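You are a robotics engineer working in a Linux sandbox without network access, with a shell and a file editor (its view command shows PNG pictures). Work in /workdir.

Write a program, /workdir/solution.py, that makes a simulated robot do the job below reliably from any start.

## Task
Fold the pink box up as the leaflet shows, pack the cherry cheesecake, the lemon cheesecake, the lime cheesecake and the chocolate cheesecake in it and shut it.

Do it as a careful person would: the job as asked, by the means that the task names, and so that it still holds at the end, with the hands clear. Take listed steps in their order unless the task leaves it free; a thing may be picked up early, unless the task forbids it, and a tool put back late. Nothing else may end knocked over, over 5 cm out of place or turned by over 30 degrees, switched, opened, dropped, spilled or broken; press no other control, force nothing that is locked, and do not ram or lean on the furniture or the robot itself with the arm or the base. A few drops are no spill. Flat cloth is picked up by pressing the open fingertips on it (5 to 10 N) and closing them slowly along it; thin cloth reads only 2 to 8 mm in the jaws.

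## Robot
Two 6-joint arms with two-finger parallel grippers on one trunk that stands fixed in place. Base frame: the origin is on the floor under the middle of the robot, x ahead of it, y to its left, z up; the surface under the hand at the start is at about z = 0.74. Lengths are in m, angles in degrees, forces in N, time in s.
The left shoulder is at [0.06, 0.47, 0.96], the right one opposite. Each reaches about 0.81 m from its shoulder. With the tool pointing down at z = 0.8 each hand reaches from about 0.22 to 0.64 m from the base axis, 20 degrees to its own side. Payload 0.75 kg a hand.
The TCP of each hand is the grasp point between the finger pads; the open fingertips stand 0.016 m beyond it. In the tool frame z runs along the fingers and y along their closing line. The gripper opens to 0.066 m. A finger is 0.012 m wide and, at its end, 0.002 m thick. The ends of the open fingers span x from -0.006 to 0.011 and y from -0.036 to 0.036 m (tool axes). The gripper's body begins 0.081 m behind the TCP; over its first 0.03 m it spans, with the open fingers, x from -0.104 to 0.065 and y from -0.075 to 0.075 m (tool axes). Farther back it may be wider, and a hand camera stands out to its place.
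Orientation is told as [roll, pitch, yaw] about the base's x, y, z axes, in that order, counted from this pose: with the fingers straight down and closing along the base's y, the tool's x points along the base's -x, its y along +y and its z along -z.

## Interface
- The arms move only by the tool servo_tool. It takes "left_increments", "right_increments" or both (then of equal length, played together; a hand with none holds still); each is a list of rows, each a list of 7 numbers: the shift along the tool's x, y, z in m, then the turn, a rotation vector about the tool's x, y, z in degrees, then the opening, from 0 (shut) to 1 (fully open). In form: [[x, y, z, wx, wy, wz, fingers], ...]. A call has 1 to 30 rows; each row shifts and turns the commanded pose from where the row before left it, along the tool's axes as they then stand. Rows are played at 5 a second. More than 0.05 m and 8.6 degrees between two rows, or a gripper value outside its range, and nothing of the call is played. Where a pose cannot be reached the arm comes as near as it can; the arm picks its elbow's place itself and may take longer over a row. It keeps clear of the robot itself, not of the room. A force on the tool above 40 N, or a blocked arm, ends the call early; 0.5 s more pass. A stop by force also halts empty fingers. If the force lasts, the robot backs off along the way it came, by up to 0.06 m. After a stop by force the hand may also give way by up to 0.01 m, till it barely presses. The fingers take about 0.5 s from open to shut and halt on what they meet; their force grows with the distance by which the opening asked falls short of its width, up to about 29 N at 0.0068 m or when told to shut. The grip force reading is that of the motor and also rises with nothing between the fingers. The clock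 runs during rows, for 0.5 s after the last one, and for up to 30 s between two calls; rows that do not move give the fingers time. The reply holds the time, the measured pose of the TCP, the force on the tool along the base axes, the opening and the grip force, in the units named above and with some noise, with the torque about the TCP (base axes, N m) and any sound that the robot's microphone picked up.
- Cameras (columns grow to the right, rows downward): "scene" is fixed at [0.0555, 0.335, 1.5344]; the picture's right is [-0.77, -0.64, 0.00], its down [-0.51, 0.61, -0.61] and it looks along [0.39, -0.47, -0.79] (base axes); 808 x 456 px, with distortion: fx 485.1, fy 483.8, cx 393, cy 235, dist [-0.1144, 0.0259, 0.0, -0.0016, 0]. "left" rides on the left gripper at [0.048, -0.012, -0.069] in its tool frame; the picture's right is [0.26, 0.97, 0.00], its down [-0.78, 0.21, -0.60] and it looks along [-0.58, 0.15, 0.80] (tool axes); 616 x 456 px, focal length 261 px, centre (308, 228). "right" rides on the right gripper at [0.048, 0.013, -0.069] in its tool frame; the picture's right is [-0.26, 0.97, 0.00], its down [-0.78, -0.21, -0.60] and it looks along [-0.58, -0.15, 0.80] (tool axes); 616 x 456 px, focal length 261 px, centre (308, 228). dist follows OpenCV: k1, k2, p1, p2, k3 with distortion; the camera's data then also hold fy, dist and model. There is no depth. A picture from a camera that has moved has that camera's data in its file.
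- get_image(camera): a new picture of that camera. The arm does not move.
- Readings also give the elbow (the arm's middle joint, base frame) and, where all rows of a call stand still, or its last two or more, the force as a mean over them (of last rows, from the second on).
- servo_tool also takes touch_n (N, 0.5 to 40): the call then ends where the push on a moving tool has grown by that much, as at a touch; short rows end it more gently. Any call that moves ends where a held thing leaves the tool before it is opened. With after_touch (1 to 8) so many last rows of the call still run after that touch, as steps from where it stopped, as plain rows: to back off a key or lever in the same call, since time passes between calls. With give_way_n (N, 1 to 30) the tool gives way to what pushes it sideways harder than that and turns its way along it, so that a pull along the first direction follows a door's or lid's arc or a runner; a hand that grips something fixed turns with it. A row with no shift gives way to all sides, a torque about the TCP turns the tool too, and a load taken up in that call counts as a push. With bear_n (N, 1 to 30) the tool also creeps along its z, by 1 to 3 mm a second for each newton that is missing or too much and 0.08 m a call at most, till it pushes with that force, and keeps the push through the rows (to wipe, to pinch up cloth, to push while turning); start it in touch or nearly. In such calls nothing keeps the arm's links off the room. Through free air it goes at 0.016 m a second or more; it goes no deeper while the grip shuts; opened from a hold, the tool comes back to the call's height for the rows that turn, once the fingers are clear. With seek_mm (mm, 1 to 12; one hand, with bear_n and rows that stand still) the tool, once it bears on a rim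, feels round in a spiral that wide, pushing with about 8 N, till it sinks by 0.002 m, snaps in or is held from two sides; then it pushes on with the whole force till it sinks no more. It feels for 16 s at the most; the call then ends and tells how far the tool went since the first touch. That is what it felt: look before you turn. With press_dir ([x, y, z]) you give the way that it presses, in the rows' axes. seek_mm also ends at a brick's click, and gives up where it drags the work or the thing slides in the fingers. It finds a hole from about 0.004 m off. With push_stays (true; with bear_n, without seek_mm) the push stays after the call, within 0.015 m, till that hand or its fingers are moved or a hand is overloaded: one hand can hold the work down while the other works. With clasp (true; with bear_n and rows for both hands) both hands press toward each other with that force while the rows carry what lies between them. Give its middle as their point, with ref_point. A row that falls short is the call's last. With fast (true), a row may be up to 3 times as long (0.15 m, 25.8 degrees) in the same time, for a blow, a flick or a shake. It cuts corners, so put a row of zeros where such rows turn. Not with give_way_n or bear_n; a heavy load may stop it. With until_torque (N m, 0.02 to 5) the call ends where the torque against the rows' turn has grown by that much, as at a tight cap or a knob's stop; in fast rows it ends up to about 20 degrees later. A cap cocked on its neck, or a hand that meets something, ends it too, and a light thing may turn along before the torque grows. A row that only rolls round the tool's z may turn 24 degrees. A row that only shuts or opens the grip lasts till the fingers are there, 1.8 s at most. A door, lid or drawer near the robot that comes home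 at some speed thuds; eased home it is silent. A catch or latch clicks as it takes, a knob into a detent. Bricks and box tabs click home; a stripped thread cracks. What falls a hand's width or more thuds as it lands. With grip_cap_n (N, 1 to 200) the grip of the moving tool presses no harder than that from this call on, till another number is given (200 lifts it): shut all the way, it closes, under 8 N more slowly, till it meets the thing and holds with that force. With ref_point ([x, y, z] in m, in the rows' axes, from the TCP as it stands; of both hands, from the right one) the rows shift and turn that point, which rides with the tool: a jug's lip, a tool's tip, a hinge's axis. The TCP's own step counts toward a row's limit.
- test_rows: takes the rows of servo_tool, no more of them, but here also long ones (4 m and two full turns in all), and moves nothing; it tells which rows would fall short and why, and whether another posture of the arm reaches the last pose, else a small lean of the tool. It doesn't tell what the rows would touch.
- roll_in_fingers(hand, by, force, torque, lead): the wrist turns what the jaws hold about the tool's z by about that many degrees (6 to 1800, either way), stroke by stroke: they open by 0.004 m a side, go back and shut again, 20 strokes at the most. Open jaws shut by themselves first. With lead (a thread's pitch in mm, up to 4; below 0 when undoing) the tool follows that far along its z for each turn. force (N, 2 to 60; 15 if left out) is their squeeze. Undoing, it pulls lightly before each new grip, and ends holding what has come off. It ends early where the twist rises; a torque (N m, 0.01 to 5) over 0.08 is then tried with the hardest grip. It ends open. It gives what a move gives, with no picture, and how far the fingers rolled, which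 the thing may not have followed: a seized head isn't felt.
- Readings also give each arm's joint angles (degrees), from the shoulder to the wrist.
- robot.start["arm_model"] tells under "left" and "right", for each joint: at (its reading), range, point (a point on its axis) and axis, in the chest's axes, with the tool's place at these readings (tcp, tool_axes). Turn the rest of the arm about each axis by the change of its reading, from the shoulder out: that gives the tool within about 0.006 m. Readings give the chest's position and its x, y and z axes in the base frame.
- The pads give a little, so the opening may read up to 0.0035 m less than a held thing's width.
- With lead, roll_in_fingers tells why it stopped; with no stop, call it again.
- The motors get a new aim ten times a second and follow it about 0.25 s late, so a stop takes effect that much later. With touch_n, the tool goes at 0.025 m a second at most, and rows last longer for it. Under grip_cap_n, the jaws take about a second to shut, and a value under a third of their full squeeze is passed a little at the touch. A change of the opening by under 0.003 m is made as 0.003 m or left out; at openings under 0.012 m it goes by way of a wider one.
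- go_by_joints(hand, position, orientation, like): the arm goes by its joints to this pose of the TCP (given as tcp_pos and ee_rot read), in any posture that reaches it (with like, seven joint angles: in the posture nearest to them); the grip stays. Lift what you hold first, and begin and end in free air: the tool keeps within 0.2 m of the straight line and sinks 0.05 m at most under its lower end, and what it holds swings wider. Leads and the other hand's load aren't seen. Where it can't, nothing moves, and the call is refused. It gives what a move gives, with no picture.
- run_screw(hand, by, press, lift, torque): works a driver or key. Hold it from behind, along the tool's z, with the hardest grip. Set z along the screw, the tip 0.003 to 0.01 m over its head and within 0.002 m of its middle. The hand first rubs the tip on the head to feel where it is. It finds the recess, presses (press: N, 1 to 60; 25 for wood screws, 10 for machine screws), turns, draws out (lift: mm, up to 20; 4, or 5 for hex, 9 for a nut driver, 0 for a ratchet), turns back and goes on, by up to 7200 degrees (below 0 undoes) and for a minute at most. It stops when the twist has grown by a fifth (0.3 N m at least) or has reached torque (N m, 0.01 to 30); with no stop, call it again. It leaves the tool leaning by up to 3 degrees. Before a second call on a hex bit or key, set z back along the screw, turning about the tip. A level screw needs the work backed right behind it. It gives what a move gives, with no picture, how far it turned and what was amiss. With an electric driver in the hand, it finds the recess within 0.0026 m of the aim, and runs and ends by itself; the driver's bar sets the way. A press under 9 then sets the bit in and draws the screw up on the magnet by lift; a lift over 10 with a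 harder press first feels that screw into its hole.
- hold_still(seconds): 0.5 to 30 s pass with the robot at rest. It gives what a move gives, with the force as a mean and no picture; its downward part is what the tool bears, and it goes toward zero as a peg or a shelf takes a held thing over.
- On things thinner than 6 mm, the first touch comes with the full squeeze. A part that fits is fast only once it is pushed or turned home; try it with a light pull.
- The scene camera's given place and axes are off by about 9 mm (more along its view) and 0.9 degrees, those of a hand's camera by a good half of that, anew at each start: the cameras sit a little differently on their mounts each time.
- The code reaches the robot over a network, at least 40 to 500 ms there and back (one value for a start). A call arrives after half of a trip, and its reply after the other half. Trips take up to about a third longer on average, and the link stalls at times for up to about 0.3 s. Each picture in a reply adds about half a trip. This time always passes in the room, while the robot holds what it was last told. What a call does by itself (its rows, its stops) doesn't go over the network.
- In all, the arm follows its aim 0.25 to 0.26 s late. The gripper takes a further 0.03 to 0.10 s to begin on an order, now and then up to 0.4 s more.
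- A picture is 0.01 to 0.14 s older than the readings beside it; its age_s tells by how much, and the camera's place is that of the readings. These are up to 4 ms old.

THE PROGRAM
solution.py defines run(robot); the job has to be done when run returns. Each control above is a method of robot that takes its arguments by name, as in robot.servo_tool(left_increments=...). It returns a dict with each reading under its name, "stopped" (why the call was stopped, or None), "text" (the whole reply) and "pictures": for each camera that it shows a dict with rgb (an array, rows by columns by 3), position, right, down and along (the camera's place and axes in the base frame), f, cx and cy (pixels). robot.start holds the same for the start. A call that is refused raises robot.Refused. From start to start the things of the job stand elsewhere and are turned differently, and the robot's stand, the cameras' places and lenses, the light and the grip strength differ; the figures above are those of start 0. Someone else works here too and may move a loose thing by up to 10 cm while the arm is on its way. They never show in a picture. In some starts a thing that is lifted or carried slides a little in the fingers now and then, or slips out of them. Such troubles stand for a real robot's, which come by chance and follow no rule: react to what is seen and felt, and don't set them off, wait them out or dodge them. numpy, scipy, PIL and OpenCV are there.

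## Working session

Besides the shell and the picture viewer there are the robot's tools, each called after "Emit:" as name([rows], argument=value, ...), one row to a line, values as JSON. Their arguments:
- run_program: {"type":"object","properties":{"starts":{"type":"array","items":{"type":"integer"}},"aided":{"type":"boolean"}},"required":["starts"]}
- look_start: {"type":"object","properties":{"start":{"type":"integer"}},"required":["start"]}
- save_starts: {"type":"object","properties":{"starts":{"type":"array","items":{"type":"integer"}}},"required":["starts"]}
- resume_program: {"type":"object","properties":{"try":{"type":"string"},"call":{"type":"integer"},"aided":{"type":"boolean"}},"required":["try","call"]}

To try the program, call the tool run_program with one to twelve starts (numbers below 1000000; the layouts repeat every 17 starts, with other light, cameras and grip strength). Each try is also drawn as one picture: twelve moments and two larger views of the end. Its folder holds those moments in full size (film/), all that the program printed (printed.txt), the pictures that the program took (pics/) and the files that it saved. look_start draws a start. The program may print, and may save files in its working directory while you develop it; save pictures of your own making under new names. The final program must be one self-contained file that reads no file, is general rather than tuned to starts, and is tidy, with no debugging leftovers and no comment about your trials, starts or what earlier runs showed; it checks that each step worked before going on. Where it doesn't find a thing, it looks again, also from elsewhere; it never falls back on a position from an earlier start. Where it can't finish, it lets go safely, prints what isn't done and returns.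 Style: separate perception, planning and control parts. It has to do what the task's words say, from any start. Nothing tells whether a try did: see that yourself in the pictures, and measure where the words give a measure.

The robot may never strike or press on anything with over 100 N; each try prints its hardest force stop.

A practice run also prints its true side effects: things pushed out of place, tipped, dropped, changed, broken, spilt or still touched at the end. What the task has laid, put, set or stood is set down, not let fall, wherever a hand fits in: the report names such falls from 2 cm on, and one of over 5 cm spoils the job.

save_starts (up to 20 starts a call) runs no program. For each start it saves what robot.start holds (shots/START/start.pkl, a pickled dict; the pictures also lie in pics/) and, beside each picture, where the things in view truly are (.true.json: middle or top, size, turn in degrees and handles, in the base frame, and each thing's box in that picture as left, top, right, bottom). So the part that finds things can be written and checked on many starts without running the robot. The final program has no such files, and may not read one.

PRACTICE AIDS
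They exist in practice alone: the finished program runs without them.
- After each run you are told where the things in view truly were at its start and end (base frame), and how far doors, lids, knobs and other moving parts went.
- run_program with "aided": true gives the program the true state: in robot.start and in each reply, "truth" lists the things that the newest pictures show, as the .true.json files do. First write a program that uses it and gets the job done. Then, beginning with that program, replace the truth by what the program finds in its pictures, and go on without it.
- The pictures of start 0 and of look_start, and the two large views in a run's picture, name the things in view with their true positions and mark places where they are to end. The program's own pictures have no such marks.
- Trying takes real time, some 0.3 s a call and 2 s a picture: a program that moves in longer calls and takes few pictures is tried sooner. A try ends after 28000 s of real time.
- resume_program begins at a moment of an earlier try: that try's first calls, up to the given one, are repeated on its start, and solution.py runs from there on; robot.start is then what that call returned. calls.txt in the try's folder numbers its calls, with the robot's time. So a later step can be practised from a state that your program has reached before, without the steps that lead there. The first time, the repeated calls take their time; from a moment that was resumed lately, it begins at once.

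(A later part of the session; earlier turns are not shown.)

View /workdir/tmp/m1.png

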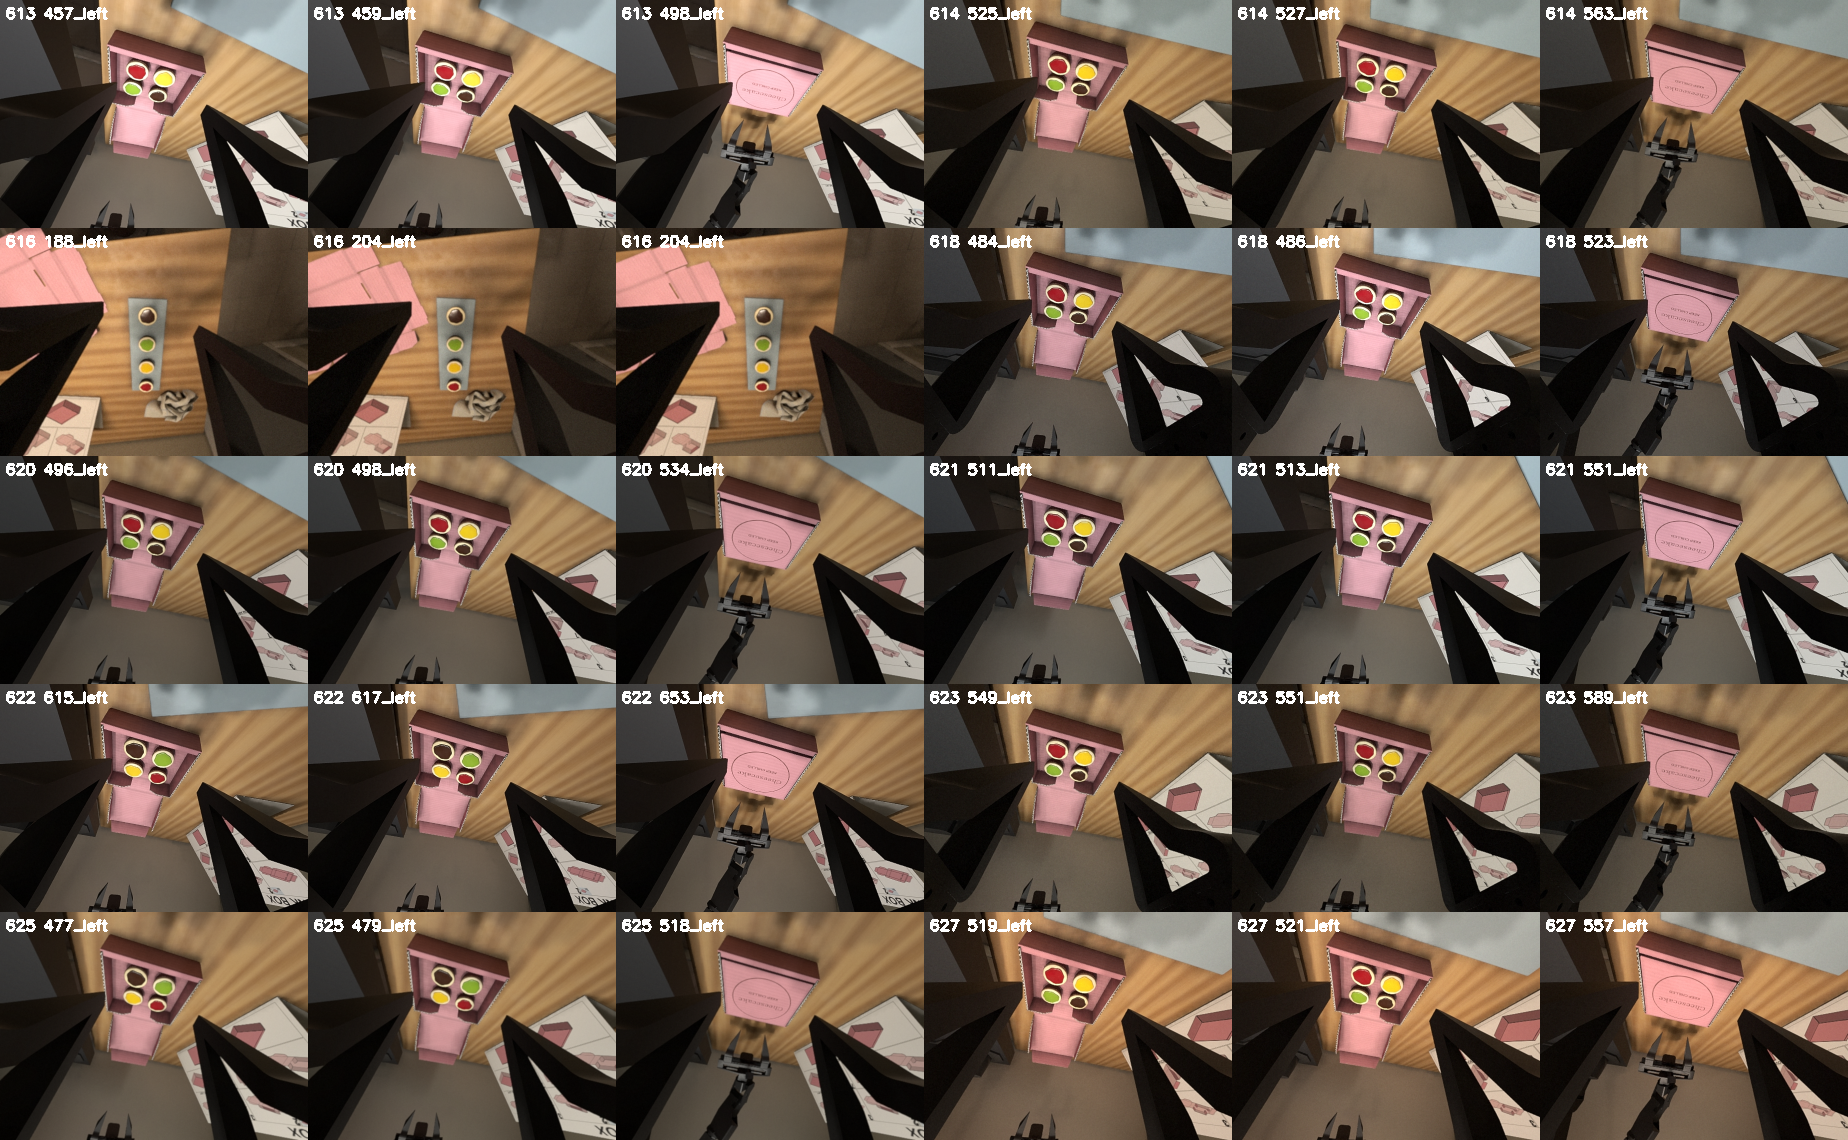

